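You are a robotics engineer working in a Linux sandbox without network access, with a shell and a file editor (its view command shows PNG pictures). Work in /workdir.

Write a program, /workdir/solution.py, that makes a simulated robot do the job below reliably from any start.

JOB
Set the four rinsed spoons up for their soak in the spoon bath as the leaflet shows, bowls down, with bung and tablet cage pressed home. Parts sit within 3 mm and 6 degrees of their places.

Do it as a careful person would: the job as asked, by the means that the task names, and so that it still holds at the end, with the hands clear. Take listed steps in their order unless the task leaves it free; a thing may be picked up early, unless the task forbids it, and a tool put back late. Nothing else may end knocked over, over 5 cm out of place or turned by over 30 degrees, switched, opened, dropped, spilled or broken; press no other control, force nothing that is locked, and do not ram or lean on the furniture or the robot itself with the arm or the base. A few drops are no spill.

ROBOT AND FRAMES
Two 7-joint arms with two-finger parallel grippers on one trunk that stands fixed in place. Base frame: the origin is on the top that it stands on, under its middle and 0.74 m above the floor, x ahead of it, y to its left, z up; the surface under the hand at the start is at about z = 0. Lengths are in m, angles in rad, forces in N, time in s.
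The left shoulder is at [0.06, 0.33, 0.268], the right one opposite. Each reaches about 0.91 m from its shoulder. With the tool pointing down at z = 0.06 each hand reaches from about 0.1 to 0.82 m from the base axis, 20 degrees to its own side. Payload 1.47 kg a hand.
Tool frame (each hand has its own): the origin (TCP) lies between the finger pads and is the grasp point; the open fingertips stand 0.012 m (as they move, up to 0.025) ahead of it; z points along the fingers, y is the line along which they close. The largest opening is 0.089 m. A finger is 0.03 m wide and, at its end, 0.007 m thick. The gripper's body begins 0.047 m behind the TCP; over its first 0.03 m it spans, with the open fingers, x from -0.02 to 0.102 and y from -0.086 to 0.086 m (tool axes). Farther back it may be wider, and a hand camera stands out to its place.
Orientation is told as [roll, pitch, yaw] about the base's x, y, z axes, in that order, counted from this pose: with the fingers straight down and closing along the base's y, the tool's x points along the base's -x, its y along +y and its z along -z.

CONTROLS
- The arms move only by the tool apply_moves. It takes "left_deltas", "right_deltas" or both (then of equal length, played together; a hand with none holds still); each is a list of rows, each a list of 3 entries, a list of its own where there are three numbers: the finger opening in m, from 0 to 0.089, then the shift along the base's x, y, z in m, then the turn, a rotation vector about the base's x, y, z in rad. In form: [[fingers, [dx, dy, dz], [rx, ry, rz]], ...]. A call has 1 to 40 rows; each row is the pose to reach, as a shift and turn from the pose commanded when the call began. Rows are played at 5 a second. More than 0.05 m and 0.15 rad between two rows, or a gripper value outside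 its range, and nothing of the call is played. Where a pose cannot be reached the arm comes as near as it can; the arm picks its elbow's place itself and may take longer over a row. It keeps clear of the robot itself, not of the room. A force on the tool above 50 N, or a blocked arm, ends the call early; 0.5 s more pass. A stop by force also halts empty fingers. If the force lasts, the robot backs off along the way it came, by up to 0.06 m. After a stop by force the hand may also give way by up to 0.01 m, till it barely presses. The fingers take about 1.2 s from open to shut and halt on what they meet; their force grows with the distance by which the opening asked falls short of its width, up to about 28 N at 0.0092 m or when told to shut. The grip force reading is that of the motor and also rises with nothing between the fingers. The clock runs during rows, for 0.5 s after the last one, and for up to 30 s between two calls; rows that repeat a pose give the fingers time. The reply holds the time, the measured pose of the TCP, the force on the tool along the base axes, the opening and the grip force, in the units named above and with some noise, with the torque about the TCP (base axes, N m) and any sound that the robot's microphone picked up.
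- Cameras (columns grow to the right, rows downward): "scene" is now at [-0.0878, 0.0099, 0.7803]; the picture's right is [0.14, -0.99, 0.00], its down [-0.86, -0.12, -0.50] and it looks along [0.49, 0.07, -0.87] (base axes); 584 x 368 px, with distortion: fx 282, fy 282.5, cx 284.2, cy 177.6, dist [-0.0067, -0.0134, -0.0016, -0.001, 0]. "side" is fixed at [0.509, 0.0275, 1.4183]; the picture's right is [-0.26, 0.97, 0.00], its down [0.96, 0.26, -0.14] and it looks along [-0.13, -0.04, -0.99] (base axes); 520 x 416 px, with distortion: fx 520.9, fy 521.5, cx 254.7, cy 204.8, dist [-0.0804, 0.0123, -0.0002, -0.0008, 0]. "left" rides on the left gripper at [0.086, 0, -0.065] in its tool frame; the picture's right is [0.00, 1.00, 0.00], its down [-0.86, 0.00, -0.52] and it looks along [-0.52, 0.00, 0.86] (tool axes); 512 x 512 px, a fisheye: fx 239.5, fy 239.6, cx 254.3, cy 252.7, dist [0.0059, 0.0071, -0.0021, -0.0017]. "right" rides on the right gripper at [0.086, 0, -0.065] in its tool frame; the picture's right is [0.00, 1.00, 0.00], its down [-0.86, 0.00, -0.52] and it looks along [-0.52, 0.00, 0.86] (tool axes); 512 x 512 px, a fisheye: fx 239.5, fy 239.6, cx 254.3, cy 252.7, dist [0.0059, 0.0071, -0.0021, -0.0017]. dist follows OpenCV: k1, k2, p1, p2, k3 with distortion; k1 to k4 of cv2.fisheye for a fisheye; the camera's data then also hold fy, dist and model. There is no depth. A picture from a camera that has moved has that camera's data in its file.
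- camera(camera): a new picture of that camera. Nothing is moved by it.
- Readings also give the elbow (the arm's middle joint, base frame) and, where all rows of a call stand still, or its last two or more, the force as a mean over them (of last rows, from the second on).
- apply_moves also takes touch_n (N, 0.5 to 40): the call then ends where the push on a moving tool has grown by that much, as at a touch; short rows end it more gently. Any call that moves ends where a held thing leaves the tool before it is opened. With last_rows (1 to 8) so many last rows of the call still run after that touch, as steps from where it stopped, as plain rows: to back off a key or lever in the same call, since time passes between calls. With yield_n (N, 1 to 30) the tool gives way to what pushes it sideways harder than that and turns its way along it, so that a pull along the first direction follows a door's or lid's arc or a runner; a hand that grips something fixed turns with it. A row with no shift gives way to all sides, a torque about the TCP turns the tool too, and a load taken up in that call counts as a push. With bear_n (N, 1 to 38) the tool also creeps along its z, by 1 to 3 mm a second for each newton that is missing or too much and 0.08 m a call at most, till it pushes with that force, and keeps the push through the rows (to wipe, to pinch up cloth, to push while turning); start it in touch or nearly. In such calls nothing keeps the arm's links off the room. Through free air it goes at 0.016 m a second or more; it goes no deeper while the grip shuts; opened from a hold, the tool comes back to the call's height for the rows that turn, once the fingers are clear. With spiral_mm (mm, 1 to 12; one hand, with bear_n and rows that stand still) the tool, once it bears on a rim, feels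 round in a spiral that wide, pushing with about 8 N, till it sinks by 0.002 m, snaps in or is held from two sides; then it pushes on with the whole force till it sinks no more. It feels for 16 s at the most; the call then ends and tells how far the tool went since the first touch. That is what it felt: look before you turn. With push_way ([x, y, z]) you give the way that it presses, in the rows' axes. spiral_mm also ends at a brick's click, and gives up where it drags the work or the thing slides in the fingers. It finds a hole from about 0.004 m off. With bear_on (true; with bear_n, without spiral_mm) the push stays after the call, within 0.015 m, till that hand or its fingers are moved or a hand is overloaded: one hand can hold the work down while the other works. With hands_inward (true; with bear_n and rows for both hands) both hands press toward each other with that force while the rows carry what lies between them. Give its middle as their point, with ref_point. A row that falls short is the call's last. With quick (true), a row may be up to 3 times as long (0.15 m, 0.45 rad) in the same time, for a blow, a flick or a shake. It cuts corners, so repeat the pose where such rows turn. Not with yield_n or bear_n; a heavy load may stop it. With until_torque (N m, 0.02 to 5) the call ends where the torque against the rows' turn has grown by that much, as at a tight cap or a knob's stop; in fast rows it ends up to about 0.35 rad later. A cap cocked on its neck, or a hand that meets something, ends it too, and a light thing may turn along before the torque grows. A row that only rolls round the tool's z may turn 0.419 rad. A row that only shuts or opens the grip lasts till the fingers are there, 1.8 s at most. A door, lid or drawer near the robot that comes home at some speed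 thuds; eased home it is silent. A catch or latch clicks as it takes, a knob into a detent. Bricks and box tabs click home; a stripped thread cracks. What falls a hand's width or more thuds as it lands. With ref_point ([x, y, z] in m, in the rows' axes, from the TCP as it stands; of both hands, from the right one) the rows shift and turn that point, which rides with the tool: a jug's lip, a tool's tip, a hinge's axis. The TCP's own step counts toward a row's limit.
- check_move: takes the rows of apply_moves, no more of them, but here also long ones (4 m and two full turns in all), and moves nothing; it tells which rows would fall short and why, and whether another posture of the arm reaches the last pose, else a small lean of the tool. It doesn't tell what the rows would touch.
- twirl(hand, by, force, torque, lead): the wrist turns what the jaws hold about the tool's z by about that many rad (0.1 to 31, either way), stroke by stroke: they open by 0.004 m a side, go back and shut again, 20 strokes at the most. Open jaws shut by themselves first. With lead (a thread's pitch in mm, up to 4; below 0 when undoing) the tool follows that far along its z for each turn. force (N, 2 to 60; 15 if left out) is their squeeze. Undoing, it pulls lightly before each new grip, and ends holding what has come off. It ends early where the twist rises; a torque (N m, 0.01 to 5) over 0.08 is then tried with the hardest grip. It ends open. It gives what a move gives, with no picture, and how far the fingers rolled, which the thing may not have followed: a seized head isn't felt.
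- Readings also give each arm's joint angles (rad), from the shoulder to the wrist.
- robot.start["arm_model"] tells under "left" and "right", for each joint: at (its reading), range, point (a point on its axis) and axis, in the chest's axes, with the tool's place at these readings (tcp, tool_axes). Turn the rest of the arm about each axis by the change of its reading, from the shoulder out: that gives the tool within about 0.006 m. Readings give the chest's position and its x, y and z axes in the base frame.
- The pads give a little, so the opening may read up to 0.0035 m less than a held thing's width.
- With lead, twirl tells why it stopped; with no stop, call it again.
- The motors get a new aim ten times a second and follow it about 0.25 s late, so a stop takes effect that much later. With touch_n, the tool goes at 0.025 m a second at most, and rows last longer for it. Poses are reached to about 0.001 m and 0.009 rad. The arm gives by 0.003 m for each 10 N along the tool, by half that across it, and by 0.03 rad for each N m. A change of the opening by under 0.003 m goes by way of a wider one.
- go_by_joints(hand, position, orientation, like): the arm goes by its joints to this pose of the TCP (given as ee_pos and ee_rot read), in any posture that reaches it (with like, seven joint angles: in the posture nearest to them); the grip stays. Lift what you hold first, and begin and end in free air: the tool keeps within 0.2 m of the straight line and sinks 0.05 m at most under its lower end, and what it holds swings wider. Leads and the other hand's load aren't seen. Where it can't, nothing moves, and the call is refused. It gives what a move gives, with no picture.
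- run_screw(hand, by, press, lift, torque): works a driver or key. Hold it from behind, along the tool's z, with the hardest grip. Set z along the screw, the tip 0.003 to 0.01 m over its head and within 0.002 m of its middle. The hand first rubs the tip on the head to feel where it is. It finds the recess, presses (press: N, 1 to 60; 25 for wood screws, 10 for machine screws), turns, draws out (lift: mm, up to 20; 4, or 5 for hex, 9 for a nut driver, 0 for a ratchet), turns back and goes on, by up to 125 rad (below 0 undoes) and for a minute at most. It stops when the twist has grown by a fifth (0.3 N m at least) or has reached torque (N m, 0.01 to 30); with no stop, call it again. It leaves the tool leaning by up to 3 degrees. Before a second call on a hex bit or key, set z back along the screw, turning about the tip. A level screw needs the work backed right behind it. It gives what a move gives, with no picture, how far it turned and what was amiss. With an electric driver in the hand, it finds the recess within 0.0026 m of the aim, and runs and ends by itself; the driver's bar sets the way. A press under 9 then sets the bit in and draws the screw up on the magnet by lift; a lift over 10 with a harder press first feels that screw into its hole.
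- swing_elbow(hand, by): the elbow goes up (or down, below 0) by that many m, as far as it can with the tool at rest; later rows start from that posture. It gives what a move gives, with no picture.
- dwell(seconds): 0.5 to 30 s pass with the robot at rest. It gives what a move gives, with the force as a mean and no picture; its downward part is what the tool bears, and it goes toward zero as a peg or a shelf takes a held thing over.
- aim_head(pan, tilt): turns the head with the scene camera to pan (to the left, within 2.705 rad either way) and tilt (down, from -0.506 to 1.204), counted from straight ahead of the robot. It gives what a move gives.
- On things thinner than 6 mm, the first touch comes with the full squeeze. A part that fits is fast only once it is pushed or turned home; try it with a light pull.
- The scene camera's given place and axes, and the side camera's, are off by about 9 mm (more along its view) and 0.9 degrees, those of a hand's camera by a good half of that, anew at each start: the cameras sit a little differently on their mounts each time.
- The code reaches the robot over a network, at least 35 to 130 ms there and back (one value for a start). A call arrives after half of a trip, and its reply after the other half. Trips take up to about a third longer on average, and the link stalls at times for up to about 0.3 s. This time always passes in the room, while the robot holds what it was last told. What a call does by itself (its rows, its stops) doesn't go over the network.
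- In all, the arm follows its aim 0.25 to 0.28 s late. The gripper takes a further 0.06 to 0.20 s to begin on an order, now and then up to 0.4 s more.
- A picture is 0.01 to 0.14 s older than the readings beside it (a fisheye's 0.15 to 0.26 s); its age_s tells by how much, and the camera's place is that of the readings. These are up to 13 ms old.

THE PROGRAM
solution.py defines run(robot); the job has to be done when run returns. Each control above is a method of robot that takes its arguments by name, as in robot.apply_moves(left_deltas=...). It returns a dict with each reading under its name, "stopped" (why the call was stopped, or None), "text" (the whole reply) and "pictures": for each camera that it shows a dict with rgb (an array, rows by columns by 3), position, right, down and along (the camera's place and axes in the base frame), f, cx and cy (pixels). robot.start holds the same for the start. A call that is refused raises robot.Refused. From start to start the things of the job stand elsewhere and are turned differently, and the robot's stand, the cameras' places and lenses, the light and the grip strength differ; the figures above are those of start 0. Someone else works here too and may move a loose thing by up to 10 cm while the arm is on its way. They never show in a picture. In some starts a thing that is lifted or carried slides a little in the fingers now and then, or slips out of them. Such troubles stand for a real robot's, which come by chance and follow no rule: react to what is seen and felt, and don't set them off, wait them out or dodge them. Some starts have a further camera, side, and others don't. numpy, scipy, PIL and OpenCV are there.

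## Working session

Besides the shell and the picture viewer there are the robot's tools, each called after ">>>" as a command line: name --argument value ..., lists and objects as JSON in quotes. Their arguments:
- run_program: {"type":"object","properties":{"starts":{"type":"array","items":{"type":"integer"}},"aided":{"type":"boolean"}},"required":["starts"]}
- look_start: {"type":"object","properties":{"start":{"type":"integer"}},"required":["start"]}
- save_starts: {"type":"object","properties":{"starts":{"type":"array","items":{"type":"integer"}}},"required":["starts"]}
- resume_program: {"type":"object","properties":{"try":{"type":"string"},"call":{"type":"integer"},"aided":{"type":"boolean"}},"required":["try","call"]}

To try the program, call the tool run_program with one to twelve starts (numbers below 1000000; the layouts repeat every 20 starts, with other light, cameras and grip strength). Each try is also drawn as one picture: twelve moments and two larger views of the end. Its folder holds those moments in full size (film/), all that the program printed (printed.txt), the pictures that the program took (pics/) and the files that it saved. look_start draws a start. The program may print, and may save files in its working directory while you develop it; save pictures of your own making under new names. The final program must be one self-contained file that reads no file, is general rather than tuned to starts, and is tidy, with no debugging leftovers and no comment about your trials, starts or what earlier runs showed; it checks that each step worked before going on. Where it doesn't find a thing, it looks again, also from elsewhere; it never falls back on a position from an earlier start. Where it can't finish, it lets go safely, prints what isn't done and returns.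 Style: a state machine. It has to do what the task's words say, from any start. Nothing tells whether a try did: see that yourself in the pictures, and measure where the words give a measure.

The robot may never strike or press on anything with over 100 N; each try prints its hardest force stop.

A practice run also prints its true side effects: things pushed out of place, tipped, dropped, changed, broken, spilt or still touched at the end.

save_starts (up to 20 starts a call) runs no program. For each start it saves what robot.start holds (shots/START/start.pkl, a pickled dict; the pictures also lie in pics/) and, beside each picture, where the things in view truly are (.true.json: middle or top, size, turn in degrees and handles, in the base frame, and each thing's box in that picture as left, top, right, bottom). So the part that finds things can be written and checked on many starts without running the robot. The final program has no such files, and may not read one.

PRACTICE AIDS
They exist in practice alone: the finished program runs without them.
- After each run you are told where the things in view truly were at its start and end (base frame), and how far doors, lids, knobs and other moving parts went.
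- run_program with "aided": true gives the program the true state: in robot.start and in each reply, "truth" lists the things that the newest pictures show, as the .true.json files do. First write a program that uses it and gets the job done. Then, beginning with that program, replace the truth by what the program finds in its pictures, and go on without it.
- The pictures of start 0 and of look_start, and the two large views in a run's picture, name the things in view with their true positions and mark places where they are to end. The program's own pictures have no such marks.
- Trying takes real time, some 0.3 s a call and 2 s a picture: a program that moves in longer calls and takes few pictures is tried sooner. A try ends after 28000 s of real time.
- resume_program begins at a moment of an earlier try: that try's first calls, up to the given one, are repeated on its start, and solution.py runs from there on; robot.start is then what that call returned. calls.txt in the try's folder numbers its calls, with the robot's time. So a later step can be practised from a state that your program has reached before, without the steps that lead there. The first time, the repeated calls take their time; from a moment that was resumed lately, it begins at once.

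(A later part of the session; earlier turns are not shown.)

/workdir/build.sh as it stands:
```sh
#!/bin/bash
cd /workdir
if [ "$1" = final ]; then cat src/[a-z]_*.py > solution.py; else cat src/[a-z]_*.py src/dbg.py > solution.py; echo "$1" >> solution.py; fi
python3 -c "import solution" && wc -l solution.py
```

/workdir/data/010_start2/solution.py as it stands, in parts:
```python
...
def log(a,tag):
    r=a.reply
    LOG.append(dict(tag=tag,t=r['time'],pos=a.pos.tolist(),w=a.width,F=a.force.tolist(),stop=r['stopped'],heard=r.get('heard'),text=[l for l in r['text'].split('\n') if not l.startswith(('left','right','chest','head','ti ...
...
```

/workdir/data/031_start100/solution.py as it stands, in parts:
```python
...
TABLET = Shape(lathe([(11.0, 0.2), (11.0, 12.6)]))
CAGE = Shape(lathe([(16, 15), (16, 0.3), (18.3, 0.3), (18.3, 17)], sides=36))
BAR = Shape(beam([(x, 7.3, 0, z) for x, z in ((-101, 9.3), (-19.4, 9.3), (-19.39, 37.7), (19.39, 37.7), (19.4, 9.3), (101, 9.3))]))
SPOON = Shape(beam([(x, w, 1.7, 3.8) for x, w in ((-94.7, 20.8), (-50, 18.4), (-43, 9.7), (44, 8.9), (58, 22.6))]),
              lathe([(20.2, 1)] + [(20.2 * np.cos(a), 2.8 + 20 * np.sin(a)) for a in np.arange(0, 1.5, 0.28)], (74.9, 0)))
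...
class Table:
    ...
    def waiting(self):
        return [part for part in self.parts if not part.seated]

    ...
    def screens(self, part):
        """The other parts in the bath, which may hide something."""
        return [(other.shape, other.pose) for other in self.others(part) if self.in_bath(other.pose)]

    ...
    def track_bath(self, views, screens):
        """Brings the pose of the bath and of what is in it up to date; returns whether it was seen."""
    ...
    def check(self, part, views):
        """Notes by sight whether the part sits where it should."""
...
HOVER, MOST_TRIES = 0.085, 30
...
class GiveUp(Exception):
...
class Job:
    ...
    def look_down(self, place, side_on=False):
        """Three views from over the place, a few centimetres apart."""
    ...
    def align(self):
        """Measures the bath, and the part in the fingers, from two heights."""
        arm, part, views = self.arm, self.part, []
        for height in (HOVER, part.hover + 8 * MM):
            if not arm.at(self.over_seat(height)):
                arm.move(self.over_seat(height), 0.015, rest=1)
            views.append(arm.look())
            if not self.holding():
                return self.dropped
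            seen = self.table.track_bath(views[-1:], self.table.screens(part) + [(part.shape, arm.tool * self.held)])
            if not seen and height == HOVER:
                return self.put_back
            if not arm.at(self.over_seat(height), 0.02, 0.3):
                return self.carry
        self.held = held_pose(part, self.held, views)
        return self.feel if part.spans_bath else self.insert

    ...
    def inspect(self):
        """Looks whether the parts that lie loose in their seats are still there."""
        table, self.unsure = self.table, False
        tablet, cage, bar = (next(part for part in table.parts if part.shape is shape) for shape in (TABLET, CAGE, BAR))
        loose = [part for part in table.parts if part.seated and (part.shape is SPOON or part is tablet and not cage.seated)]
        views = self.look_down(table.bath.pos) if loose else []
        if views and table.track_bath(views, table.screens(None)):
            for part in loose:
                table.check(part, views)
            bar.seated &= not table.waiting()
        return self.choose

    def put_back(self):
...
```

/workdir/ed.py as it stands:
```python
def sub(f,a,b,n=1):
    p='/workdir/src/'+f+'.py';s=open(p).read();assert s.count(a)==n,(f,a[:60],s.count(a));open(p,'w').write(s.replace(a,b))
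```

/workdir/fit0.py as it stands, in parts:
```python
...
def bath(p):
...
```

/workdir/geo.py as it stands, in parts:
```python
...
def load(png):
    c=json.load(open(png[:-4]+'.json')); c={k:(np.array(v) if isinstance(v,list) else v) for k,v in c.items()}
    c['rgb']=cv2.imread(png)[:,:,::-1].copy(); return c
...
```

View /workdir/runs/031_start116/film.png

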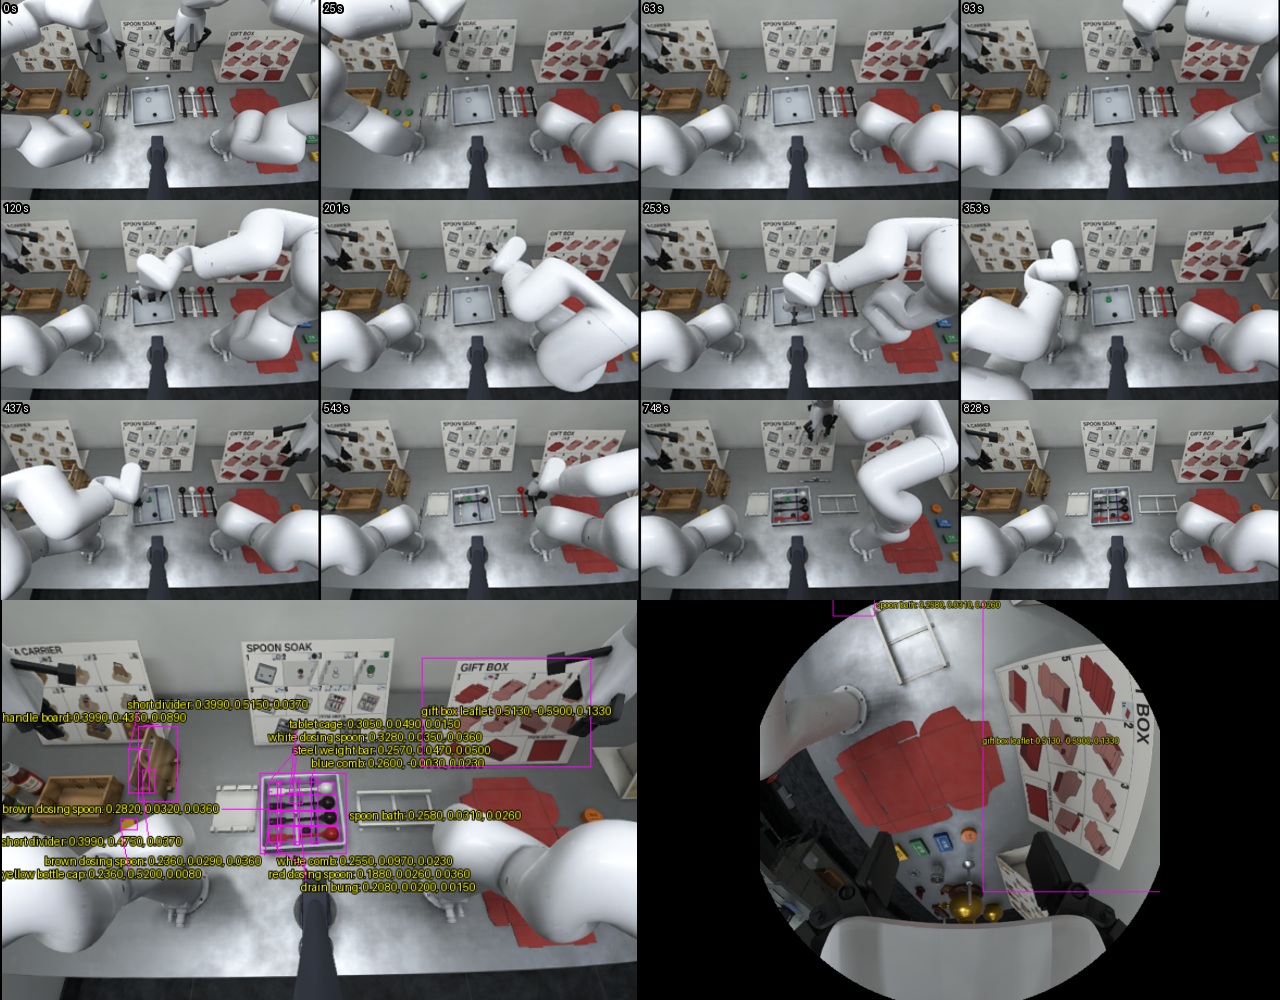

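```bash
cd /workdir; python3 lv.py 031_start107 150 228 | cut -c1-230
```

```text
150 apply l t217 [467.8 341.1  29.1] [0.0, 0.0, 1.6] w40.4 [ 0.4 -0.4  0.3] {'touch_n': 4}
151 apply l t219 [467.9 341.1  29.2] [0.0, 0.0, 1.6] w22.7 [ 0.   0.  -0.4]
152 apply l t220 [467.9 341.1  29.2] [0.0, 0.0, 1.6] w22.7 [0.  0.7 0. ]
152 == carry tablet 
153 apply l t222 [467.8 340.6 114.3] [0.0, 0.0, 1.6] w22.7 [0.1 0.2 0.9]
154 check every row is in reach
155 check every row is in reach
156 apply l t226 [216.5  79.7 111.6] [-0.0, 0.01, 1.72] w22.7 [-0.5 -0.5 -0.4]
156 == align tablet 
158 pic 40 l
   bath True [241.   33.4   0.1] y-83.1 t0.1
159 apply l t228 [219.7  78.1  68. ] [-0.0, 0.0, 1.72] w22.7 [-0.6  0.3 -0.7]
161 pic 41 l
   bath True [240.8  33.4   0.5] y-83.1 t0.0
   held [-0.4  0.  29.5] [ 0.2  0.4 29.8]
161 == insert tablet 
162 apply l t231 [219.4  79.1  59.5] [-0.0, 0.0, 1.72] w22.7 [-0.4  0.3  0.4]
163 apply l t233 [220.2  79.4  40. ] [-0.0, 0.0, 1.72] w22.7 [-0.5 -0.6  0.7] {'touch_n': 4} stopped in row 7 (left hand): 
164 apply l t234 [219.6  79.   39.2] [0.0, -0.0, 1.73] w22.7 [-2.  -1.3  2.2] {'touch_n': 4}
165 apply l t236 [219.2  78.7  38.4] [0.0, -0.0, 1.73] w22.7 [-0.3 -0.7  1.3] {'touch_n': 3} stopped in row 3 (left hand): 
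165 == missed tablet 
165 == carry tablet 
166 apply l t238 [219.4  80.7 114.1] [0.0, -0.0, 1.73] w22.7 [-1.1  0.9  0.3]
167 check every row is in reach
168 check every row is in reach
168 == align tablet 
170 pic 42 l
   bath True [241.1  33.6   0.2] y-83.1 t0.1
171 apply l t241 [218.7  80.4  66.9] [0.0, -0.0, 1.73] w22.7 [-0.5  0.2  1. ]
173 pic 43 l
   bath True [240.7  33.3   0.4] y-83.1 t0.1
   held [ 0.2  0.4 29.8] [ 0.4  0.3 29.9]
173 == insert tablet 
174 apply l t243 [219.1  79.4  59.6] [0.0, -0.0, 1.72] w22.7 [-0.3  0.3  0.4]
175 apply l t246 [220.4  79.9  40.7] [0.0, -0.0, 1.72] w22.7 [-1.1 -2.1 -0.4] {'touch_n': 4} stopped in row 7 (left hand): 
176 apply l t246 [219.1  79.1  38.7] [-0.0, -0.0, 1.73] w22.7 [-1.1 -0.2 -0.9] {'touch_n': 4}
177 apply l t248 [219.3  79.   38.7] [-0.0, 0.0, 1.72] w22.7 [-1.4 -2.2  1.1] {'touch_n': 3} stopped in row 3 (left hand): 
177 == missed tablet 
177 == carry tablet 
178 apply l t249 [220.3  78.7 114.3] [-0.0, 0.0, 1.73] w22.7 [0.1 0.4 0.1]
179 check every row is in reach
180 check every row is in reach
180 == align tablet 
182 pic 44 l
   bath True [241.2  33.5   0.3] y-83.1 t0.1
183 apply l t253 [218.7  80.6  67.8] [0.0, -0.0, 1.73] w22.7 [-0.5  0.5 -0.6]
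185 pic 45 l
   bath True [240.8  33.3   0.4] y-83.2 t0.1
   held [ 0.4  0.3 29.9] [ 0.4  0.3 29.9]
185 == insert tablet 
186 apply l t255 [218.9  80.8  59.6] [0.0, 0.0, 1.72] w22.7 [-0.2  0.3  0. ]
187 apply l t258 [219.2  80.8  40.7] [0.0, 0.0, 1.72] w22.7 [0.1 0.  1. ] {'touch_n': 4} stopped in row 7 (left hand): 
188 apply l t259 [219.2  80.1  40.3] [0.0, -0.0, 1.72] w22.7 [0.4 0.6 0. ] {'touch_n': 4} stopped in row 1 (left hand): 
189 apply l t260 [219.2  80.3  40.4] [0.0, -0.0, 1.72] w22.7 [-0.5 -0.1  0.3] {'touch_n': 3} stopped in row 2 (left hand): 
189 == missed tablet 
189 == carry tablet 
190 apply l t261 [220.   81.7 114.5] [0.0, -0.0, 1.72] w22.7 [ 0.7 -0.7 -0.2]
191 check every row is in reach
192 check every row is in reach
192 == align tablet 
194 pic 46 l
   bath True [241.1  33.4   0.2] y-83.1 t0.1
195 apply l t265 [220.4  80.5  67. ] [-0.0, 0.0, 1.72] w22.7 [-0.4  0.4 -0.4]
197 pic 47 l
   bath True [240.8  33.4   0.4] y-83.2 t0.1
   held [ 0.4  0.3 29.9] [ 0.2 -0.  29.9]
197 == insert tablet 
198 apply l t267 [219.1  79.   60. ] [0.01, 0.0, 1.71] w22.7 [ 0.4 -0.2 -0.1]
199 apply l t269 [218.9  77.2  38.4] [0.01, 0.0, 1.71] w22.7 [0.  0.4 0.5] {'touch_n': 4}
200 apply l t270 [219.   77.3  38.1] [0.01, 0.0, 1.71] w22.7 [-0.6 -0.5  1. ] {'touch_n': 3} stopped in row 3 (left hand): 
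200 == missed tablet 
200 == carry tablet 
201 apply l t272 [219.3  77.6 113.6] [0.01, 0.0, 1.71] w22.7 [0.4 0.5 0.5]
202 check every row is in reach
203 check every row is in reach
203 == align tablet 
205 pic 48 l
   bath True [241.2  33.5   0.2] y-83.1 t0.1
206 apply l t276 [218.6  78.6  67.1] [-0.0, 0.0, 1.72] w22.7 [-0.8  0.6 -0.2]
208 pic 49 l
   bath True [240.8  33.3   0.5] y-83.2 t0.1
   held [ 0.2 -0.  29.9] [ 0.2  0.1 29.9]
208 == insert tablet 
209 apply l t278 [218.8  81.3  59.9] [-0.0, 0.0, 1.72] w22.7 [-0.5  0.2  0.1]
210 apply l t280 [219.9  81.5  40.8] [-0.0, 0.0, 1.72] w22.7 [ 0.  -1.2 -0.1] {'touch_n': 4} stopped in row 7 (left hand): 
211 apply l t282 [219.9  81.7  40.8] [0.0, 0.0, 1.72] w22.7 [ 0.8 -0.1  0.2] {'touch_n': 4} stopped in row 1 (left hand): 
212 apply l t283 [220.   81.4  40.8] [0.0, 0.0, 1.72] w22.7 [-0.6 -0.4  0.6] {'touch_n': 3} stopped in row 2 (left hand): 
212 == missed tablet 
212 == carry tablet 
213 apply l t284 [219.5  80.1 111.4] [0.0, 0.0, 1.72] w22.7 [0.8 0.  0.3]
214 check every row is in reach
215 check every row is in reach
215 == align tablet 
217 pic 50 l
   bath True [240.8  33.3   0.3] y-83.1 t0.1
218 apply l t287 [220.8  80.6  67.8] [0.0, -0.0, 1.72] w22.7 [-0.9 -0.5 -0.2]
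220 pic 51 l
   bath True [241.   33.2   0.3] y-83.2 t0.1
   held [ 0.2  0.1 29.9] [ 0.  -0.5 29.9]
220 == insert tablet 
221 apply l t290 [220.3  76.7  60.2] [0.0, -0.0, 1.72] w22.7 [ 0.2 -0.3  0.5]
222 apply l t292 [219.3  76.3  39.9] [0.0, -0.0, 1.72] w22.7 [ 0.5 -0.1 -0.8] {'touch_n': 4}
223 apply l t294 [217.8  77.1  37.3] [0.0, -0.0, 1.72] w22.7 [-0.3  0.4  1.1] {'touch_n': 3} stopped in row 4 (left hand): 
223 == release tablet 
224 apply l t296 [217.9  77.1  37.3] [0.0, -0.0, 1.72] w31.8 [-0.4 -0.1 -0.2]
225 apply l t298 [217.8  76.5 138.1] [0.0, -0.0, 1.72] w31.8 [-0.3  0.   0.9]
226 apply l t299 [218.7  77.1 158.1] [0.0, -0.0, 1.72] w59.3 [ 0.6 -0.4 -0.2]
228 pic 52 l
   bath True [241.1  33.7  -0.3] y-83.0 t0.1
   refine tablet [219.3  78.1   5.8] y6.9 t0.1 0.54
228 == choose tablet [219.3  78.1   5.8] y6.9 t0.1
228 == reach tablet cage [138.2 207.7   0. ] y126.0 t0.0
```

```bash
cd /workdir; python3 lv.py 031_start116 484 535 | cut -c1-230
```

```text
484 apply l t643 [231.9 310.2  38. ] [0.0, -0.2, 3.14] w26.6 [0.2 0.4 0.3] {'touch_n': 4}
485 apply l t644 [231.9 310.3  38. ] [0.0, -0.2, -3.14] w7.8 [-0.3  0.8  0.4]
486 apply l t645 [231.9 310.3  38. ] [0.0, -0.2, 3.14] w7.8 [ 0.3 -0.4 -0.5]
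486 == carry weight bar 
487 apply l t647 [249.2 310.4 123.1] [0.0, -0.2, -3.14] w7.8 [ 0.4 -0.9 -2.7]
488 check every row is in reach
489 check every row is in reach
490 apply l t650 [264.9  41.1 122.6] [0.0, -0.2, -3.04] w7.8 [-0.3  0.  -2. ]
490 == align weight bar 
492 pic 91 l
   bath True [259.6  24.3   0.3] y-174.2 t0.2
493 apply l t653 [262.8  40.8 103.8] [0.0, -0.2, -3.04] w7.8 [-0.3  0.2 -1.6]
495 pic 92 l
   bath True [259.8  24.3   0.2] y-174.2 t0.2
   held [ 2.7  0.  38.8] [ 3.   0.5 38.6]
495 == feel weight bar 
496 apply l t656 [259.9  16.1 109.3] [0.0, -0.3, -3.04] w7.8 [ 0.2  0.3 -2.1]
497 apply l t658 [259.1  16.7  94.7] [0.01, -0.3, -3.05] w7.8 [ 0.4  0.  -2.4] {'touch_n': 3} stopped in row 7 (left hand): 
497 == missed weight bar 
497 == carry weight bar 
498 apply l t660 [258.7  15.6 132. ] [-0.0, -0.3, -3.04] w7.8 [-0.8  0.8 -2.7]
499 check every row is in reach
500 check every row is in reach
501 apply l t661 [265.8  41.7 132.3] [0.0, -0.21, -3.04] w7.8 [ 0.1  1.2 -1.9]
502 apply l t662 [263.   40.7 122.8] [0.0, -0.2, -3.04] w7.8 [-0.5 -0.4 -1.7]
502 == align weight bar 
504 pic 93 l
   bath True [259.8  24.3   0.1] y-174.2 t0.2
505 apply l t664 [262.3  41.4 103.6] [0.0, -0.2, -3.04] w7.8 [ 1.3  0.  -3.3]
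507 pic 94 l
   bath True [259.7  24.4   0.3] y-174.2 t0.2
   held [ 3.   0.5 38.6] [ 5.7  0.5 38.5]
507 == feel weight bar 
508 apply l t668 [268.7  17.1 110.1] [-0.0, -0.1, -3.04] w7.8 [ 1.4  1.5 -1.6]
509 apply l t670 [268.9  16.8  93. ] [-0.0, -0.1, -3.04] w7.8 [-0.1  0.1 -1.9] {'touch_n': 3}
510 apply l t673 [256.9  16.3  92.1] [0.0, -0.1, -3.04] w7.8 [-0.6  0.3 -3. ] {'touch_n': 2} stopped in row 16 (left hand):
511 apply l t675 [256.2  40.1 111. ] [0.01, -0.11, -3.04] w7.8 [ 0.3 -2.3 -2.1]
512 apply l t677 [256.5  40.6  88.2] [0.01, -0.11, -3.04] w7.8 [ 0.2 -1.7 -1.6] {'touch_n': 5}
513 apply l t679 [256.2  40.9  83.1] [0.0, -0.15, -3.04] w7.8 [ 0.2 -0.4 -1.3] {'touch_n': 5}
514 apply l t680 [259.   41.5  78. ] [0.0, -0.21, -3.04] w7.8 [ 1.3 -1.  -1.8] {'touch_n': 5}
514 == insert weight bar 
515 apply l t682 [259.2  41.4  77.5] [0.0, -0.21, -3.05] w7.8 [ 0.8 -1.3 -1.7] {'touch_n': 4} stopped in row 2 (left hand): 
516 apply l t683 [259.1  41.7  76.7] [0.0, -0.22, -3.04] w7.8 [ 0.7 -0.2 -1. ] {'touch_n': 3} stopped in row 3 (left hand): 
516 == missed weight bar 
516 == put_back weight bar 
517 apply l t684 [258.7  42.3 124.3] [0.0, -0.2, -3.05] w7.8 [ 0.1 -0.3 -2.5]
518 check every row is in reach
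519 check every row is in reach
520 apply l t688 [ 440.6 -120.4  123.3] [0.0, -0.19, 1.57] w7.8 [ 0.7 -1.2 -1.8]
521 apply l t692 [ 440.3 -120.1   58.8] [0.0, -0.19, 1.57] w7.8 [ 0.4  0.  -1.9] {'touch_n': 4}
522 apply l t694 [ 440.4 -119.5   53.3] [0.0, -0.2, 1.57] w7.8 [ 0.6 -0.3 -1.5] {'touch_n': 3} stopped in row 6 (left hand): 
523 apply l t696 [ 440.3 -119.8   53.3] [0.0, -0.2, 1.57] w25.5 [ 0.7  0.1 -0.7]
524 apply l t697 [ 440.7 -137.1  139.8] [0.0, -0.19, 1.57] w25.5 [-0.1  0.1  0.7]
524 == find weight bar [ 439.8 -118.4   15.2] y-89.9 t0.4
525 apply l t699 [ 440.7 -160.6  279.8] [0.0, -0.19, 1.57] w25.5 [-0.2  0.1 -0.1]
526 go_by l t702 [299.2 500.2 358.4] [0.0, -0.0, 1.9] w25.5 [ 0.2 -0.5  0.4]
527 check every row is in reach
528 check every row is in reach
529 apply r t705 [ 302.3 -175.   220.4] [0.0, 0.45, -2.63] w88.8 [ 0.2 -0.6 -0.1]
530 apply r t706 [ 335.6 -156.9  144.4] [0.0, 0.45, -2.63] w88.8 [-0.1  0.  -0.8]
532 pic 95 r
533 apply r t709 [ 388.4 -187.5  145. ] [0.0, 0.45, -2.63] w88.8 [ 0.4 -0.1 -1.3]
535 pic 96 r
```

```bash
cd /workdir; python3 lv.py 031_start116 535 615 | cut -c1-200 | grep -v check; python3 lv.py 031_start116 100 125 | cut -c1-200 | grep -v check
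```

```text
535 pic 96 r
536 apply r t712 [ 388.7 -125.5  144.9] [0.0, 0.45, -2.63] w88.8 [-0.1  0.3 -0.2]
538 pic 97 r
   sight weight bar | 0.64 [ 513.1 -109.4    6.1] y90.6 t69.1 | 0.61 [513.1 -70.5   5.5] y90.0 t68.0 | 0.55 [ 441.8 -118.3   -4.5] y90.2 t0.1
541 apply r t734 [ 345.4 -151.   244.8] [0.0, 0.45, -2.63] w88.8 [ 0.7 -0.5 -0.3]
542 apply r t739 [ 502.4 -188.1  246.6] [-0.0, -0.0, 1.23] w88.8 [-0.5 -0.4 -0.1]
543 apply r t740 [ 502.9 -188.2  206.6] [0.0, -0.0, 1.23] w88.8 [-0.1  0.4  0.1]
545 pic 98 r
548 apply r t743 [ 502.5 -187.5  286.6] [-0.0, -0.0, 1.23] w88.8 [-0.7 -0.3 -0.3]
549 apply r t748 [ 516.2 -115.6  286. ] [0.0, 0.0, -2.7] w88.8 [-0.2  0.7 -1.5]
550 apply r t749 [ 516.2 -116.8  206.5] [0.0, -0.0, -2.7] w88.8 [ 0.5 -0.5  0. ]
552 pic 99 r
555 apply r t752 [ 516.5 -115.5  286.6] [0.0, -0.0, -2.7] w88.8 [ 0.2 -0.4  0.2]
556 apply r t756 [466.9 -55.6 287. ] [0.0, 0.0, -0.7] w88.8 [ 0.1 -0.7  0.9]
557 apply r t758 [466.9 -55.4 146.2] [0.0, 0.0, -0.71] w88.8 [-0.4  0.1 -0.4]
559 pic 100 r
   sight weight bar | 1.00 [ 440.5 -118.4   -0.9] y90.2 t1.5 | 0.58 [ 442.1 -118.    -7.6] y90.2 t0.1 | 0.29 [ 245.2 -206.7   35.7] y-90.6 t170.4
559 == choose weight bar [ 440.5 -118.4    0. ] y90.2 t0.0
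559 == reach weight bar [ 440.5 -118.4    0. ] y90.2 t0.0
   plan right [ 440.5 -118.4   39. ] [ 0.  0. 39.] gap 26
564 apply r t762 [466.3 -54.5 150.5] [0.0, 0.0, -0.7] w26.1 [ 0.7  0.1 -0.5]
565 apply r t764 [ 441.  -118.6  150. ] [0.0, 0.0, -1.57] w26.1 [ 1.1 -0.6  0.2]
567 pic 101 r
   refine weight bar [ 440.8 -119.1   -0.2] y90.6 t0.0 0.41
568 apply r t769 [ 440.9 -119.5   89.4] [-0.0, 0.0, -1.57] w26.1 [0.  0.3 0. ] {'touch_n': 5}
570 pic 102 r
   refine weight bar [ 440.3 -119.6   -0.8] y89.6 t0.1 0.43
570 == grip weight bar [ 440.3 -119.6   -0.8] y89.6 t0.1
571 apply r t771 [ 439.7 -119.6   84.2] [-0.0, 0.0, -1.57] w26.1 [-0.9 -0.5 -0.3]
572 apply r t774 [ 440.  -119.9   38.6] [-0.0, 0.0, -1.57] w26.1 [-0.4  0.5 -0.1] {'touch_n': 4}
573 apply r t776 [ 440.  -119.8   39.8] [-0.0, 0.0, -1.58] w8.0 [-1.3  0.5  0.6]
574 apply r t776 [ 440.  -119.8   39.8] [-0.0, 0.0, -1.58] w8.0 [-0.4 -0.1 -0.4]
574 == carry weight bar 
575 apply r t778 [ 439.2 -120.   125. ] [-0.0, 0.0, -1.58] w8.0 [ 0.1 -0.4 -1.6]
578 apply r t782 [259.5  40.9 126.1] [-0.0, 0.0, 0.1] w8.0 [ 0.1  0.  -1.4]
578 == align weight bar 
580 pic 103 r
   bath True [258.5  30.7   0.2] y-177.6 t0.0
581 apply r t785 [258.2  47.7 106.6] [-0.0, 0.0, 0.04] w8.0 [ 0.1  0.1 -2. ]
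583 pic 104 r
   bath True [258.7  30.8   0.4] y-177.6 t0.0
   held [ 0.2  0.  39.5] [-0.2 -0.1 39. ]
583 == feel weight bar 
584 apply r t788 [253.5  22.3 113. ] [-0.0, 0.1, 0.04] w8.0 [-0.2  0.1 -2.3]
585 apply r t790 [252.2  21.9  94.3] [-0.0, 0.1, 0.05] w8.0 [ 0.   0.3 -1.3] {'touch_n': 3}
586 apply r t794 [264.3  21.6  94.5] [-0.0, 0.1, 0.05] w8.0 [ 0.7 -0.6 -2.4] {'touch_n': 2} stopped in row 15 (right hand)
587 apply r t795 [261.6  46.6 112. ] [0.0, 0.11, 0.05] w8.0 [ 0.2 -0.5 -2.7]
588 apply r t798 [261.7  47.1  89.9] [0.0, 0.11, 0.05] w8.0 [-0.1  0.5 -2.4] {'touch_n': 5}
589 apply r t799 [261.3  46.3  85. ] [-0.0, 0.06, 0.05] w8.0 [-1.1 -0.2 -1.3] {'touch_n': 5}
590 apply r t801 [259.1  47.2  80.5] [0.0, 0.01, 0.05] w8.0 [-0.7 -0.4 -1.5] {'touch_n': 5}
590 == insert weight bar 
591 apply r t802 [257.8  47.2  74.4] [0.0, 0.01, 0.05] w8.0 [ 0.1  0.1 -1.5] {'touch_n': 4}
592 apply r t804 [258.1  47.   70.9] [0.0, 0.01, 0.05] w8.0 [-0.6  0.2 -2.2] {'touch_n': 3} stopped in row 5 (right hand):
592 == release weight bar 
593 apply r t806 [258.1  47.   70.9] [0.0, 0.01, 0.05] w16.3 [ 0.1 -0.1 -0.3]
594 apply r t807 [258.9  47.  141. ] [0.0, 0.01, 0.05] w16.3 [ 0.8  0.2 -0.1]
595 apply r t809 [257.8  47.8 161.1] [0.0, 0.01, 0.05] w59.2 [ 0.2 -0.5 -0.6]
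597 pic 105 r
   bath True [258.8  30.5  -0.1] y-177.6 t0.1
   refine weight bar [256.3  46.5  31. ] y-177.3 t0.1 0.59
597 == choose weight bar [256.3  46.5  31. ] y-177.3 t0.1
597 == inspect weight bar 
600 apply r t816 [238.2 -58.8 161.4] [-0.0, 0.45, -2.24] w88.8 [-0.2  0.   0.2]
601 apply r t817 [241.6 -51.4 145.8] [-0.0, 0.45, -2.23] w88.8 [-0.1 -0.5 -0.7]
603 pic 106 r
604 apply r t820 [294.3 -82.9 145.3] [-0.0, 0.45, -2.23] w88.8 [-0.4 -0.1  0.4]
606 pic 107 r
607 apply r t822 [294.5 -22.3 145. ] [-0.0, 0.45, -2.23] w88.8 [0.4 0.5 0.8]
609 pic 108 r
   bath True [258.2  30.6  -0.3] y-177.5 t0.1
   refine white spoon [328.9  34.8  25.2] y-87.4 t0.1 0.65
   refine first brown spoon [282.5  31.5  24.5] y-86.9 t0.1 0.61
   refine second brown spoon [236.4  28.7  24.3] y-86.7 t0.1 0.59
   refine red spoon [188.5  26.4  24.7] y-87.0 t0.1 0.70
609 == choose weight bar [255.7  46.6  30.9] y-177.3 t0.1
609 == finish weight bar 
610 apply r t825 [259.3 -67.3 280.7] [-0.0, 0.45, -2.23] w88.8 [-0.2  0.   0. ]
611 go_by r t828 [ 299.8 -500.7  361.2] [0.0, 0.0, -1.9] w88.8 [ 0.1 -0.6  0. ]
100 apply r t127 [226.3  94.8 279.3] [-0.0, 0.3, 2.08] w89.2 [-0.7 -1.2 -0.1]
101 go_by r t133 [ 300.  -500.2  359.6] [-0.0, 0.0, -1.9] w89.2 [0.3 0.3 0.4]
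   sight tablet cage | 1.26 [487.5 338.8   0. ] y63.1 t0.0 | 0.15 [235.6 448.6  -0.2] y136.4 t0.0 | 0.13 [235.3 378.9  -0.5] y81.0 t0.0
   sight tablet | 1.31 [458.   55.4  -0.4] y-0.0 t0.0 | 0.25 [348.4 274.9   1.5] y0.0 t0.0 | 0.23 [217.  275.    1.7] y-0.0 t0.0
   sight bung | 1.38 [478.1 -81.9   0.5] y0.0 t0.0 | 0.23 [ 196.5 -323.4    4.1] y0.0 t0.0 | 0.16 [ 362.7 -321.4    6.7] y0.0 t0.0
   sight white spoon | 0.99 [ 283.  -208.    24.5] y-0.0 t0.1 | 0.27 [258.3 311.3  -2.2] y-2.5 t0.0 | 0.25 [271.7 311.9   3.5] y-2.1 t0.0
   sight first brown spoon | 1.64 [ 283.4 -153.1   23. ] y-0.0 t0.1 | 1.53 [ 283.6 -318.1   23. ] y-0.0 t0.0 | 0.23 [372.6 -79.5  22.1] y-101.0 t0.0
   sight second brown spoon | 1.53 [ 283.6 -318.1   23. ] y-0.0 t0.0 | 0.22 [ 417.3 -364.5   22.4] y142.0 t0.0 | 0.18 [ 337.3 -246.3   22.1] y-73.7 t0.0
   sight red spoon | 1.54 [ 283.4 -263.2   23.4] y-0.1 t0.0 | 0.15 [ 101.4 -420.6   -0.1] y-171.9 t0.0 | 0.13 [ 447.3 -519.5   22.4] y-90.0 t0.0
   sight weight bar | 0.96 [228.4 310.6  -1.3] y0.1 t0.0 | 0.32 [513.4  83.6  -4.7] y87.1 t0.1 | 0.30 [374.4  45.2   3.9] y95.7 t0.1
   sight blue comb | 1.02 [294.  179.5   3.9] y0.1 t0.1 | 0.45 [340.8 179.6   3.8] y0.1 t0.0 | 0.34 [246.8 179.5   3.9] y0.1 t0.0
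   sight white comb | 0.93 [283.9 224.1   4. ] y-0.0 t0.1 | 0.53 [330.6 224.1   4.1] y-0.0 t0.1 | 0.51 [237.1 224.2   3.9] y-0.1 t0.0
101 == choose None None
101 == reach bung [478.1 -81.9   0. ] y0.0 t0.0
   plan left [478.1 -81.9  34.2] [ 0.   0.  34.2] gap 12
106 apply l t163 [477.7 -80.8 220.4] [0.0, 0.0, 0.02] w33.9 [0.6 0.1 0. ]
107 apply l t164 [478.9 -81.5 144.5] [0.0, 0.0, 0.02] w33.9 [-0.1  0.1 -0.2]
109 pic 33 l
   refine bung [477.4 -82.   -0.1] y0.1 t0.0 0.54
110 apply l t169 [477.4 -82.2  84.3] [0.0, 0.0, 0.02] w33.9 [ 0.  -0.1  0.8] {'touch_n': 5}
112 pic 34 l
   refine bung [477.4 -82.   -0.1] y0.1 t0.0 0.30
112 == grip bung [477.4 -82.   -0.1] y0.1 t0.0
113 apply l t171 [477.4 -82.   78.5] [0.0, 0.0, 0.01] w33.9 [ 0.2 -0.7 -1. ]
114 apply l t174 [477.7 -81.2  33.8] [0.0, 0.0, 0.01] w33.9 [0.  0.6 0.6] {'touch_n': 4}
115 apply l t176 [477.5 -81.4  33. ] [0.0, 0.0, 0.01] w0.0 [-0.8 -0.3 -0.1]
116 apply l t177 [477.5 -81.5  33.2] [0.0, 0.0, 0.01] w0.0 [-1.3  0.2 -0.9]
117 apply l t179 [477.5 -81.4  33.2] [0.0, 0.0, 0.01] w34.0 [ 0.1  0.4 -1.1]
117 == withdraw bung 
117 == retreat bung 
118 apply l t181 [477.3 -81.9 139.1] [0.0, 0.0, 0.01] w34.0 [-0.6 -0.6  0. ]
118 == find bung [477.4 -82.   -0.1] y0.1 t0.0
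119 apply l t182 [477.2 -81.3 278.1] [-0.0, 0.0, 0.01] w34.0 [ 0.1  0.1 -1.1]
120 go_by l t185 [301.5 500.  359.2] [0.0, 0.0, 1.9] w34.0 [-0.7  0.  -0.4]
123 apply r t188 [ 343.2 -143.3  221.3] [0.0, 0.44, -2.61] w89.2 [ 0.1  0.9 -0.1]
124 apply r t190 [ 373.8 -122.7  145.8] [-0.0, 0.45, -2.6] w89.2 [-0.6 -0.6 -0.1]
```

```bash
cd /workdir; cat > t_lost.py <<'EOF'
import json,glob,os
for f in sorted(glob.glob('data/0[23]*_start*/log.json')):
    L=json.load(open(f));st=None;bad=[];n=0;drops=0;inj=0
    for e in L:
        if e['tag']=='state':
            st=(e['state'],e['n']); drops+=e['state']=='dropped'
        if e['tag']=='call' and 'INJECTED' in str(e['stop']): inj+=1
        if e['tag']=='track_bath':
            n+=1
            if not e['ok']: bad.append(st)
    print(f.split('/')[1],n,'drops',drops,'forced',inj,bad)
EOF
python3 t_lost.py
```

```text
020_start14 34 drops 3 forced 3 []
020_start17 31 drops 4 forced 4 []
020_start3 8 drops 4 forced 3 []
020_start4 29 drops 8 forced 4 []
020_start5 35 drops 4 forced 4 []
020_start7 36 drops 5 forced 3 []
021_start1 10 drops 2 forced 2 []
021_start14 7 drops 2 forced 2 []
021_start17 10 drops 2 forced 2 []
021_start19 10 drops 2 forced 2 []
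021_start3 10 drops 2 forced 2 []
021_start7 9 drops 1 forced 1 []
021_start8 7 drops 1 forced 1 []
021_start9 10 drops 2 forced 2 []
022_start31 34 drops 0 forced 0 []
022_start32 35 drops 1 forced 0 []
022_start33 77 drops 4 forced 0 [('align', 968)]
022_start36 84 drops 2 forced 0 []
022_start38 86 drops 4 forced 0 []
022_start40 53 drops 0 forced 0 []
022_start41 38 drops 0 forced 0 []
022_start42 32 drops 0 forced 0 []
022_start46 32 drops 0 forced 0 []
022_start48 32 drops 0 forced 0 []
022_start49 35 drops 0 forced 0 []
022_start55 43 drops 1 forced 0 []
025_start36 39 drops 3 forced 0 []
025_start42 34 drops 0 forced 0 []
025_start46 32 drops 0 forced 0 []
025_start60 32 drops 0 forced 0 []
025_start61 38 drops 0 forced 0 []
025_start63 32 drops 0 forced 0 []
026_start64 32 drops 0 forced 0 []
026_start65 38 drops 0 forced 0 []
026_start67 6 drops 0 forced 0 []
026_start68 32 drops 0 forced 0 []
026_start69 32 drops 0 forced 0 []
026_start70 32 drops 0 forced 0 []
026_start71 32 drops 0 forced 0 []
026_start72 32 drops 0 forced 0 []
026_start73 32 drops 0 forced 0 []
026_start74 32 drops 0 forced 0 []
026_start75 32 drops 0 forced 0 []
026_start77 19 drops 2 forced 0 []
030_start78 36 drops 3 forced 2 []
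030_start79 35 drops 3 forced 3 []
030_start80 32 drops 3 forced 3 []
030_start82 38 drops 3 forced 3 []
030_start85 42 drops 4 forced 3 []
030_start87 52 drops 9 forced 2 [('inspect', 1275), ('inspect', 1415), ('inspect', 1530), ('inspect', 2147)]
030_start93 39 drops 5 forced 3 []
030_start97 34 drops 3 forced 3 []
031_start100 32 drops 0 forced 0 []
031_start101 32 drops 0 forced 0 []
031_start102 32 drops 0 forced 0 []
031_start103 32 drops 0 forced 0 []
031_start104 33 drops 2 forced 0 []
031_start106 32 drops 0 forced 0 []
031_start107 48 drops 3 forced 0 []
031_start109 35 drops 2 forced 0 []
031_start111 32 drops 2 forced 0 []
031_start114 32 drops 0 forced 0 []
031_start116 36 drops 0 forced 0 []
031_start117 32 drops 0 forced 0 []
```

```bash
cd /workdir; cat > tmp_a.py <<'EOF'
from ed import sub
sub('h_job','''        """Looks whether the parts that lie loose in their seats are still there."""
        table, self.unsure = self.table, False
        tablet, cage, bar = (next(part for part in table.parts if part.shape is shape) for shape in (TABLET, CAGE, BAR))
        loose = [part for part in table.parts if part.seated and (part.shape is SPOON or part is tablet and not cage.seated)]
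        views = self.look_down(table.bath.pos) if loose else []
        if views and table.track_bath(views, table.screens(None)):
            for part in loose:
                table.check(part, views)
            bar.seated &= not table.waiting()
        return self.choose
''','''        """Looks where the bath stands, and whether the parts that lie loose in their seats are still there."""
        table, self.unsure = self.table, False
        for look in (self.look_down, self.look_round):
            views = look(table.bath.pos)
            if views and table.track_bath(views, table.screens(None)):
                break
        else:
            raise GiveUp("the bath was not found again")
        cage, bar = (next(part for part in table.parts if part.shape is shape) for shape in (CAGE, BAR))
        for part in table.parts:
            if part.seated and (part.shape is SPOON or part.shape is TABLET and not cage.seated):
                table.check(part, views)
        bar.seated &= not table.waiting()
        return self.choose
''')
sub('h_job','''            if not seen and height == HOVER:
                return self.put_back
''','''            if not seen and height == HOVER:
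                self.unsure = True
                return self.put_back
''')
EOF
python3 tmp_a.py; ./build.sh final; for m in black yapf autopep8 ruff pyflakes pycodestyle; do python3 -c "import $m" 2>/dev/null && echo have $m; done; awk 'length>120' solution.py | wc -l; awk 'length>130' solution.py | wc -l; for f in src/[a-h]_*.py; do echo $f $(awk 'length>120' $f | wc -l); done; cp solution.py /workdir/before_wrap.py
```

```text
1768 solution.py
76
39
src/a_geometry.py 5
src/b_vision.py 3
src/c_search.py 10
src/d_arm.py 5
src/e_parts.py 12
src/f_plan.py 14
src/g_table.py 15
src/h_job.py 12
```

```bash
cd /workdir; for f in src/[a-h]_*.py; do awk -v f=$(basename $f .py) 'length>120 {print f":"NR": "$0}' $f; done
```

```text
a_geometry:113:         shape.points, shape.tangents, shape.faces, shape.sharp = self.points[keep], self.tangents[keep], self.faces[:, keep], self.sharp[keep]
a_geometry:150:     centres = np.repeat([[1, 1, 0], [-1, 1, 0], [-1, -1, 0], [1, -1, 0]], 4, 0) * [half[0] - corner, half[1] - corner, 0]
a_geometry:164: BAR = Shape(beam([(x, 7.3, 0, z) for x, z in ((-101, 9.3), (-19.4, 9.3), (-19.39, 37.7), (19.39, 37.7), (19.4, 9.3), (101, 9.3))]))
a_geometry:166:               lathe([(20.2, 1)] + [(20.2 * np.cos(a), 2.8 + 20 * np.sin(a)) for a in np.arange(0, 1.5, 0.28)], (74.9, 0)))
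a_geometry:171: GUIDES = np.array([[x, y + side, top] for x in (-100, -96, 96, 100) for y, top in ((34, 46), (-16, 50), (-66, 46)) for side in (-7, 0, 7)]) * MM
b_vision:40:         return np.stack([self.lens["f"] * scale * x + self.lens["cx"], self.lens["fy"] * scale * y + self.lens["cy"]], -1)
b_vision:76:         length = np.linalg.norm(along, axis=1) * np.linalg.norm(points - self.camera.pos, axis=1) / (0.1 * MM * self.lens["f"])
b_vision:120:             slope = np.stack([np.sum((view.pixels(pose(points) + 1e-6 * a) - pixels) * normals, 1) for a in np.eye(3)], 1) / 1e-6
c_search:64:             total = sum(sheet.onto(image, self.low - self.BORDER * CELL, (self.size + 2 * self.BORDER).tolist(), index * self.LEVEL)
c_search:67:             self.levels[index] = (total[..., :2] / (count + 0.15 * len(self.layers) ** 0.5)).transpose(2, 0, 1).copy(), \
c_search:100:         return [(poses[choice[rows[i], cols[i]]] + [*(self.low + CELL * np.array([cols[i], rows[i]])), 0], best[rows[i], cols[i]])
c_search:112:     fits = [fit(BATH, pose.nudged([0, 0, 0, 0, 0, yaw]), views, spread, (8, 5, 3, 2)) for pose, _ in places for yaw in (0, np.pi / 2)]
c_search:125:     sightings = [(view.nominal, ~view.camera * nearest_turn(pose, guess)) for view, pose, score in sightings if score > 0.5]
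c_search:142:     pose = min(((guess + steps[6:9]).nudged([0, 0, 0, 0, 0, steps[9] + n * np.pi / 2]) for n in range(4)), key=drain_light)
c_search:143:     pose, marks = fit(FLOOR_MARKS, pose + -pose.pos[2] * Z, views, [0.01, 0.01, 2e-4, 2e-4, 2e-4, 0.1], (8, 6, 4, 3), mount=mount)
c_search:160:             warp = np.c_[np.eye(2) * scale, first.HALF * (1 - scale) + (first.eye - sheet.eye)[:2] * first.FOCUS / (sheet.eye[2] - height)]
c_search:161:             moved, valid = (cv2.warpAffine(a, warp, size, flags=cv2.INTER_LINEAR | cv2.WARP_INVERSE_MAP) for a in (image, sheet.valid))
c_search:162:             gap, power = (cv2.blur(cv2.transform(a, np.ones((1, 3))), (7, 7)) for a in ((moved - images[0]) ** 2, moved ** 2 + images[0] ** 2))
d_arm:68:             q = np.array([-mirror * bearing(goal.pos - self.shoulder) - swivel, -0.3, swivel, 2.2, swivel / 2, 1.2, mirror * self.twist(goal)])
d_arm:74:                 step = np.linalg.solve(1e6 * jacobian.T @ jacobian + np.diag(weight + 2), 1e6 * jacobian.T @ error + weight * wish)
d_arm:79:                 strain = q[2] ** 2 + q[4] ** 2 + 4 * np.maximum([abs(q[6]) - 2.5, 0.9 - q[3], q[3] / 2 - 1.4, -1.1 - q[1], -q[5]], 0).sum()
d_arm:150:             self.take(self.robot.go_by_joints(hand=self.side, position=(end.pos + self.bias).tolist(), like=joints.tolist(),
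d_arm:151:                                               orientation=Rotation.from_matrix(end.axes @ TOOL_DOWN).as_euler("xyz").tolist()))
e_parts:53:         return [bath * Pose(np.array(self.seat[:3]) * MM, turn((self.seat[3] + n * 2 * np.pi / count) * Z)) for n in range(count)]
e_parts:67:         if level or abs(pose.pos[2] - height) < 3 * MM and pose.axes[2, 2] > 0.99 and (self.round or abs(pose.axes[2, 0]) < 0.03):
e_parts:74:         yield [Pose(height * MM * Z) for height in self.rests], yaws[:1 if self.round else 72 if self.spans_bath else 144], True, 1.0
e_parts:86:             yield [pose + ((a + b) / 2 * MM - rolled.min()) * Z for pose, (a, b) in zip(poses, ends)], yaws, False, 0.9 if roll in (0, 90, 119, 180) else 0.75
e_parts:92:     spoons = [("white spoon", WHITE, -70.5), ("first brown spoon", BROWN, -23.5), ("second brown spoon", BROWN, 23.5), ("red spoon", RED, 70.5)]
e_parts:94:     return [Part("bung", BUNG, BLACK, (*DRAIN, 7, 0), (0, 6), [(x, 9, 15.7) for x in places] + [(0, 10.5, 15.7)], 0.28, snaps=True),
e_parts:96:             Part("tablet cage", CAGE, GREEN, (*RING, 6, 0), (0, 6), [(x, 4, 36.5) for x in places] + [(0, 10.5, 36.5)], 0.5, snaps=True),
e_parts:97:             *(Part(name, comb(gap), colour, (0, y, 6, 0), (0, 4), [(x, 12, 4.7) for x in (0, -20, 20, -40, 40, -55, 55)], typical, (0, -47, 47, -90, 90, -101, 101), rack)
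e_parts:99:             *(Part(name, SPOON, colour, (x, -0.2, 25, np.pi / 2), (0, 23), [(x, -0.4, 9.1) for x in (12.5, 6, -3)], 0.26, (12, -10, -28, 30, -65, 75), SPOON_RAILS)
e_parts:101:             Part("weight bar", BAR, STEEL, (0, -16, 31, 0), (0, 4), [(0, 14, 8.1), (-47, 2, 8.1), (47, 2, 8.1)], 0.17, (0, -38, 38, -55, 55, -80, 80), COMB_RAILS)]
e_parts:137:     guesses = [(0, 0, 1.0)] + [(x, 0, 0.8) for x in range(-14, 15, 2) if x] + [(0, z, 0.65 if part.spans_bath else 0.8) for z in range(2, 11, 2)]
e_parts:142:         pose, score = fit(ends, held + [x * MM, 0, z * MM], views, [7e-4, 7e-4 if part.round else 2e-4, 4e-4, 1e-3, 7e-3, 1e-3], (3, 2, 2))
f_plan:22:     rings += [radius * circle + [*arm.shoulder[:2], top] for arm in arms for radius, top in ((0.062, 0.33), (0.071, 0.015))]
f_plan:27:     """The fingers, palm, camera and wrist, and the way they came: (x from, x to, half width, front, margin) in the tool's frame."""
f_plan:30:     body = [(-0.02, 0.02, 0.057, -0.047, 4 * MM), (0, 0.11, 0.02, -0.047, 4 * MM), (-0.048, 0.048, 0.057, -0.077, 6 * MM)]
f_plan:37:                      itertools.product(np.linspace(low, high, 7), np.linspace(-half, half, 7), front - np.arange(0, 0.07, 0.015))])
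f_plan:62:     """Yields the (cost, item) options, the cheapest first; each extra cost of an item is worked out only when needed."""
f_plan:130:     """Poses of the tool, in the part's frame, at which the shut fingertips stand on a low stretch of it; each with its cost."""
f_plan:134:         tool = Pose(part.pose(cloud[np.abs(cloud[:, 0] - x * MM) < 15 * MM].mean(0)), tool_axes(yaw)).nudged([aside * MM, 0, 0, 0, 0, 0])
f_plan:154:     return cheapest([(10 - 200 * room(0.8 * shift).mean() + 5 * np.linalg.norm(points.mean(0) + shift - MIDDLE) + 5 * np.linalg.norm(shift), shift)
f_plan:165:     return min((replace(other, arm=grasp.arm) for other in pinch_grasps(replace(part, pose=pose), floor)), default=grasp, key=lambda other:
f_plan:166:                unlikeness(tool, pose * other.hold) + 30 * abs(other.opening - other.width - grasp.opening + grasp.width))
f_plan:204:         options.append((sum(2 + (pose * grasp.hold).axes[:, 2] @ [-0.4, 1.5 * grasp.arm.outward, 0.8] for grasp in grasps), pose))
f_plan:207:         way = [(pose * taking.hold).back(STANDBY) + aside * taking.arm.outward * Y for aside in np.linspace(0, ASIDE, 5)]
f_plan:211:     return cheapest(options, risk, lambda pose: sum(grasp.arm.posture(pose * grasp.hold)[0] for grasp in grasps), limit=9)
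f_plan:228:         costs = [crowding(min(clearance(pose, arm.width, obstacles), tree.query(pose(load), distance_upper_bound=0.04)[0].min()) - 6 * MM)
g_table:34:         others = [other.pose(other.shape.cloud) for other in self.others(part) if not (other.seated and other.seat == part.seat)]
g_table:67:         in_parts = sum(np.mean(other.shape.tree.query((~other.pose)(skin), distance_upper_bound=4 * MM)[0] < 1) for other in self.others(part))
g_table:70:         in_racks = np.mean(cKDTree(self.fixtures * squash).query((skin + 13 * MM * Z) * squash, distance_upper_bound=3.5 * MM)[0] < 1)
g_table:83:         if not part.origin or any(np.linalg.norm((other.origin(part.shape.middle) - pose(part.shape.middle))[:2]) < 12 * MM
g_table:96:             score *= self.chance(part, pose) * (self.support(part, pose, others) * part.trust(pose) if part.origin else 1)
g_table:104:             places = (place for place in chart.search(part.shape, part.colour, attitudes, yaws, 40) if self.chance(part, place[0]) > 0.3)
g_table:109:             return max(agreement for other, _, agreement, _ in found if np.linalg.norm((other(middle) - pose(middle))[:2]) < 12 * MM)
g_table:120:             pose, score = fit(MARKED_BATH, nearest_turn(pose or self.bath, self.bath), views[-1:], spread, (4, 2.5, 1.5))
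g_table:135:         near = np.linalg.norm(offset[:3]) < (4 if part.spans_bath else 2.5) * MM and (part.round or abs(offset[5]) < 0.08)
g_table:143:         return cheapest(options, lambda seat: crowding(clearance(seat * hold, grasp.width + RELEASE_GAP, obstacles) + 2 * MM),
g_table:158:             repeats = sum(0.3 + 2 * np.exp(-4 * unlikeness(tool, old) ** 2) for arm, old in part.failed if arm is grasp.arm)
g_table:167:                         lambda grasp: max(grasp.arm.posture((pose * grasp.hold).back(back))[0] for back in (0, STANDBY)), sequel, limit=35)
g_table:175:             grasps += [grasp for grasp in upright_grasps(part, bearing((~pose)(column))) if (pose * grasp.hold).axes[2, 2] < -0.55
g_table:190:                   for cost, shift in first(drags(part.pose(some(part.shape.cloud, 80)), obstacles), 8) for extra, hold in holds]
g_table:209:             options += [(2 * crowding(gap / 4) + 3 * np.linalg.norm(place - MIDDLE) + 0.2 * abs(arm.twist(tool + place)), tool + place)
h_job:6: STATIONS = [([0.38, 0.40, 0.37], -1.6, 0.45), ([0.28, 0.24, 0.35], 0.0, 0.4), ([0.44, 0.22, 0.36], 1.6, 0.45), ([0.30, 0.02, 0.34], -0.9, 0.3)]
h_job:61:         return any(arm.swing(backed(goal, height)) and arm.can_follow([goal]) for height in (HIGH, 0.2)) and arm.move(goal)
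h_job:66:         options = cheapest(options, lambda option: crowding(min(clearance(pose, WIDE, obstacles) for pose in option[1]) - 15 * MM),
h_job:81:             options.append((4 * (height + inward) + np.linalg.norm(eye - arm.shoulder) + 0.5 * (side_on != bool(twist)), (arm, poses)))
h_job:89:             for arm, swerve, height, away in itertools.product(self.arms, (0, -0.35, 0.35, -0.7, 0.7), (0.17, 0.21, 0.27), (0.17, 0.12, 0.07)):
h_job:195:                 eye = guess.pos * [1, 1, 0] - distance * heading(arm.facing(guess.pos) + twist * arm.outward) + height * Z
h_job:233:         for number, place in enumerate([last, last, *sorted(SEARCH_PLACES, key=lambda place: np.linalg.norm(place - last))]):
h_job:292:             return self.withdraw if self.arm.reply["stopped"] and self.table.gap(part, self.grasp) > 3 * MM else self.retreat
h_job:297:         doubtful = part.shape is SPOON and part.gripped and self.grasp.upright and not (part.level and part.pose.pos[2] < 5 * MM)
h_job:346:             pose, score = refine(part, part.pose, views, np.r_[(4 - 3 * closing) * MM, 0.015 + 0.06 * closing], reaches=(12, 7, 4, 2.5, 1.5))
h_job:388:         """Feels for the wall with one end of a comb or the bar, then dips that end into its slot and levels the part."""
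h_job:423:         home = "snap" in heard if part.snaps else arm.tool.pos[2] - goal.pos[2] < (2.5 if part.round else 3.5 if part.spans_bath else 8) * MM
```

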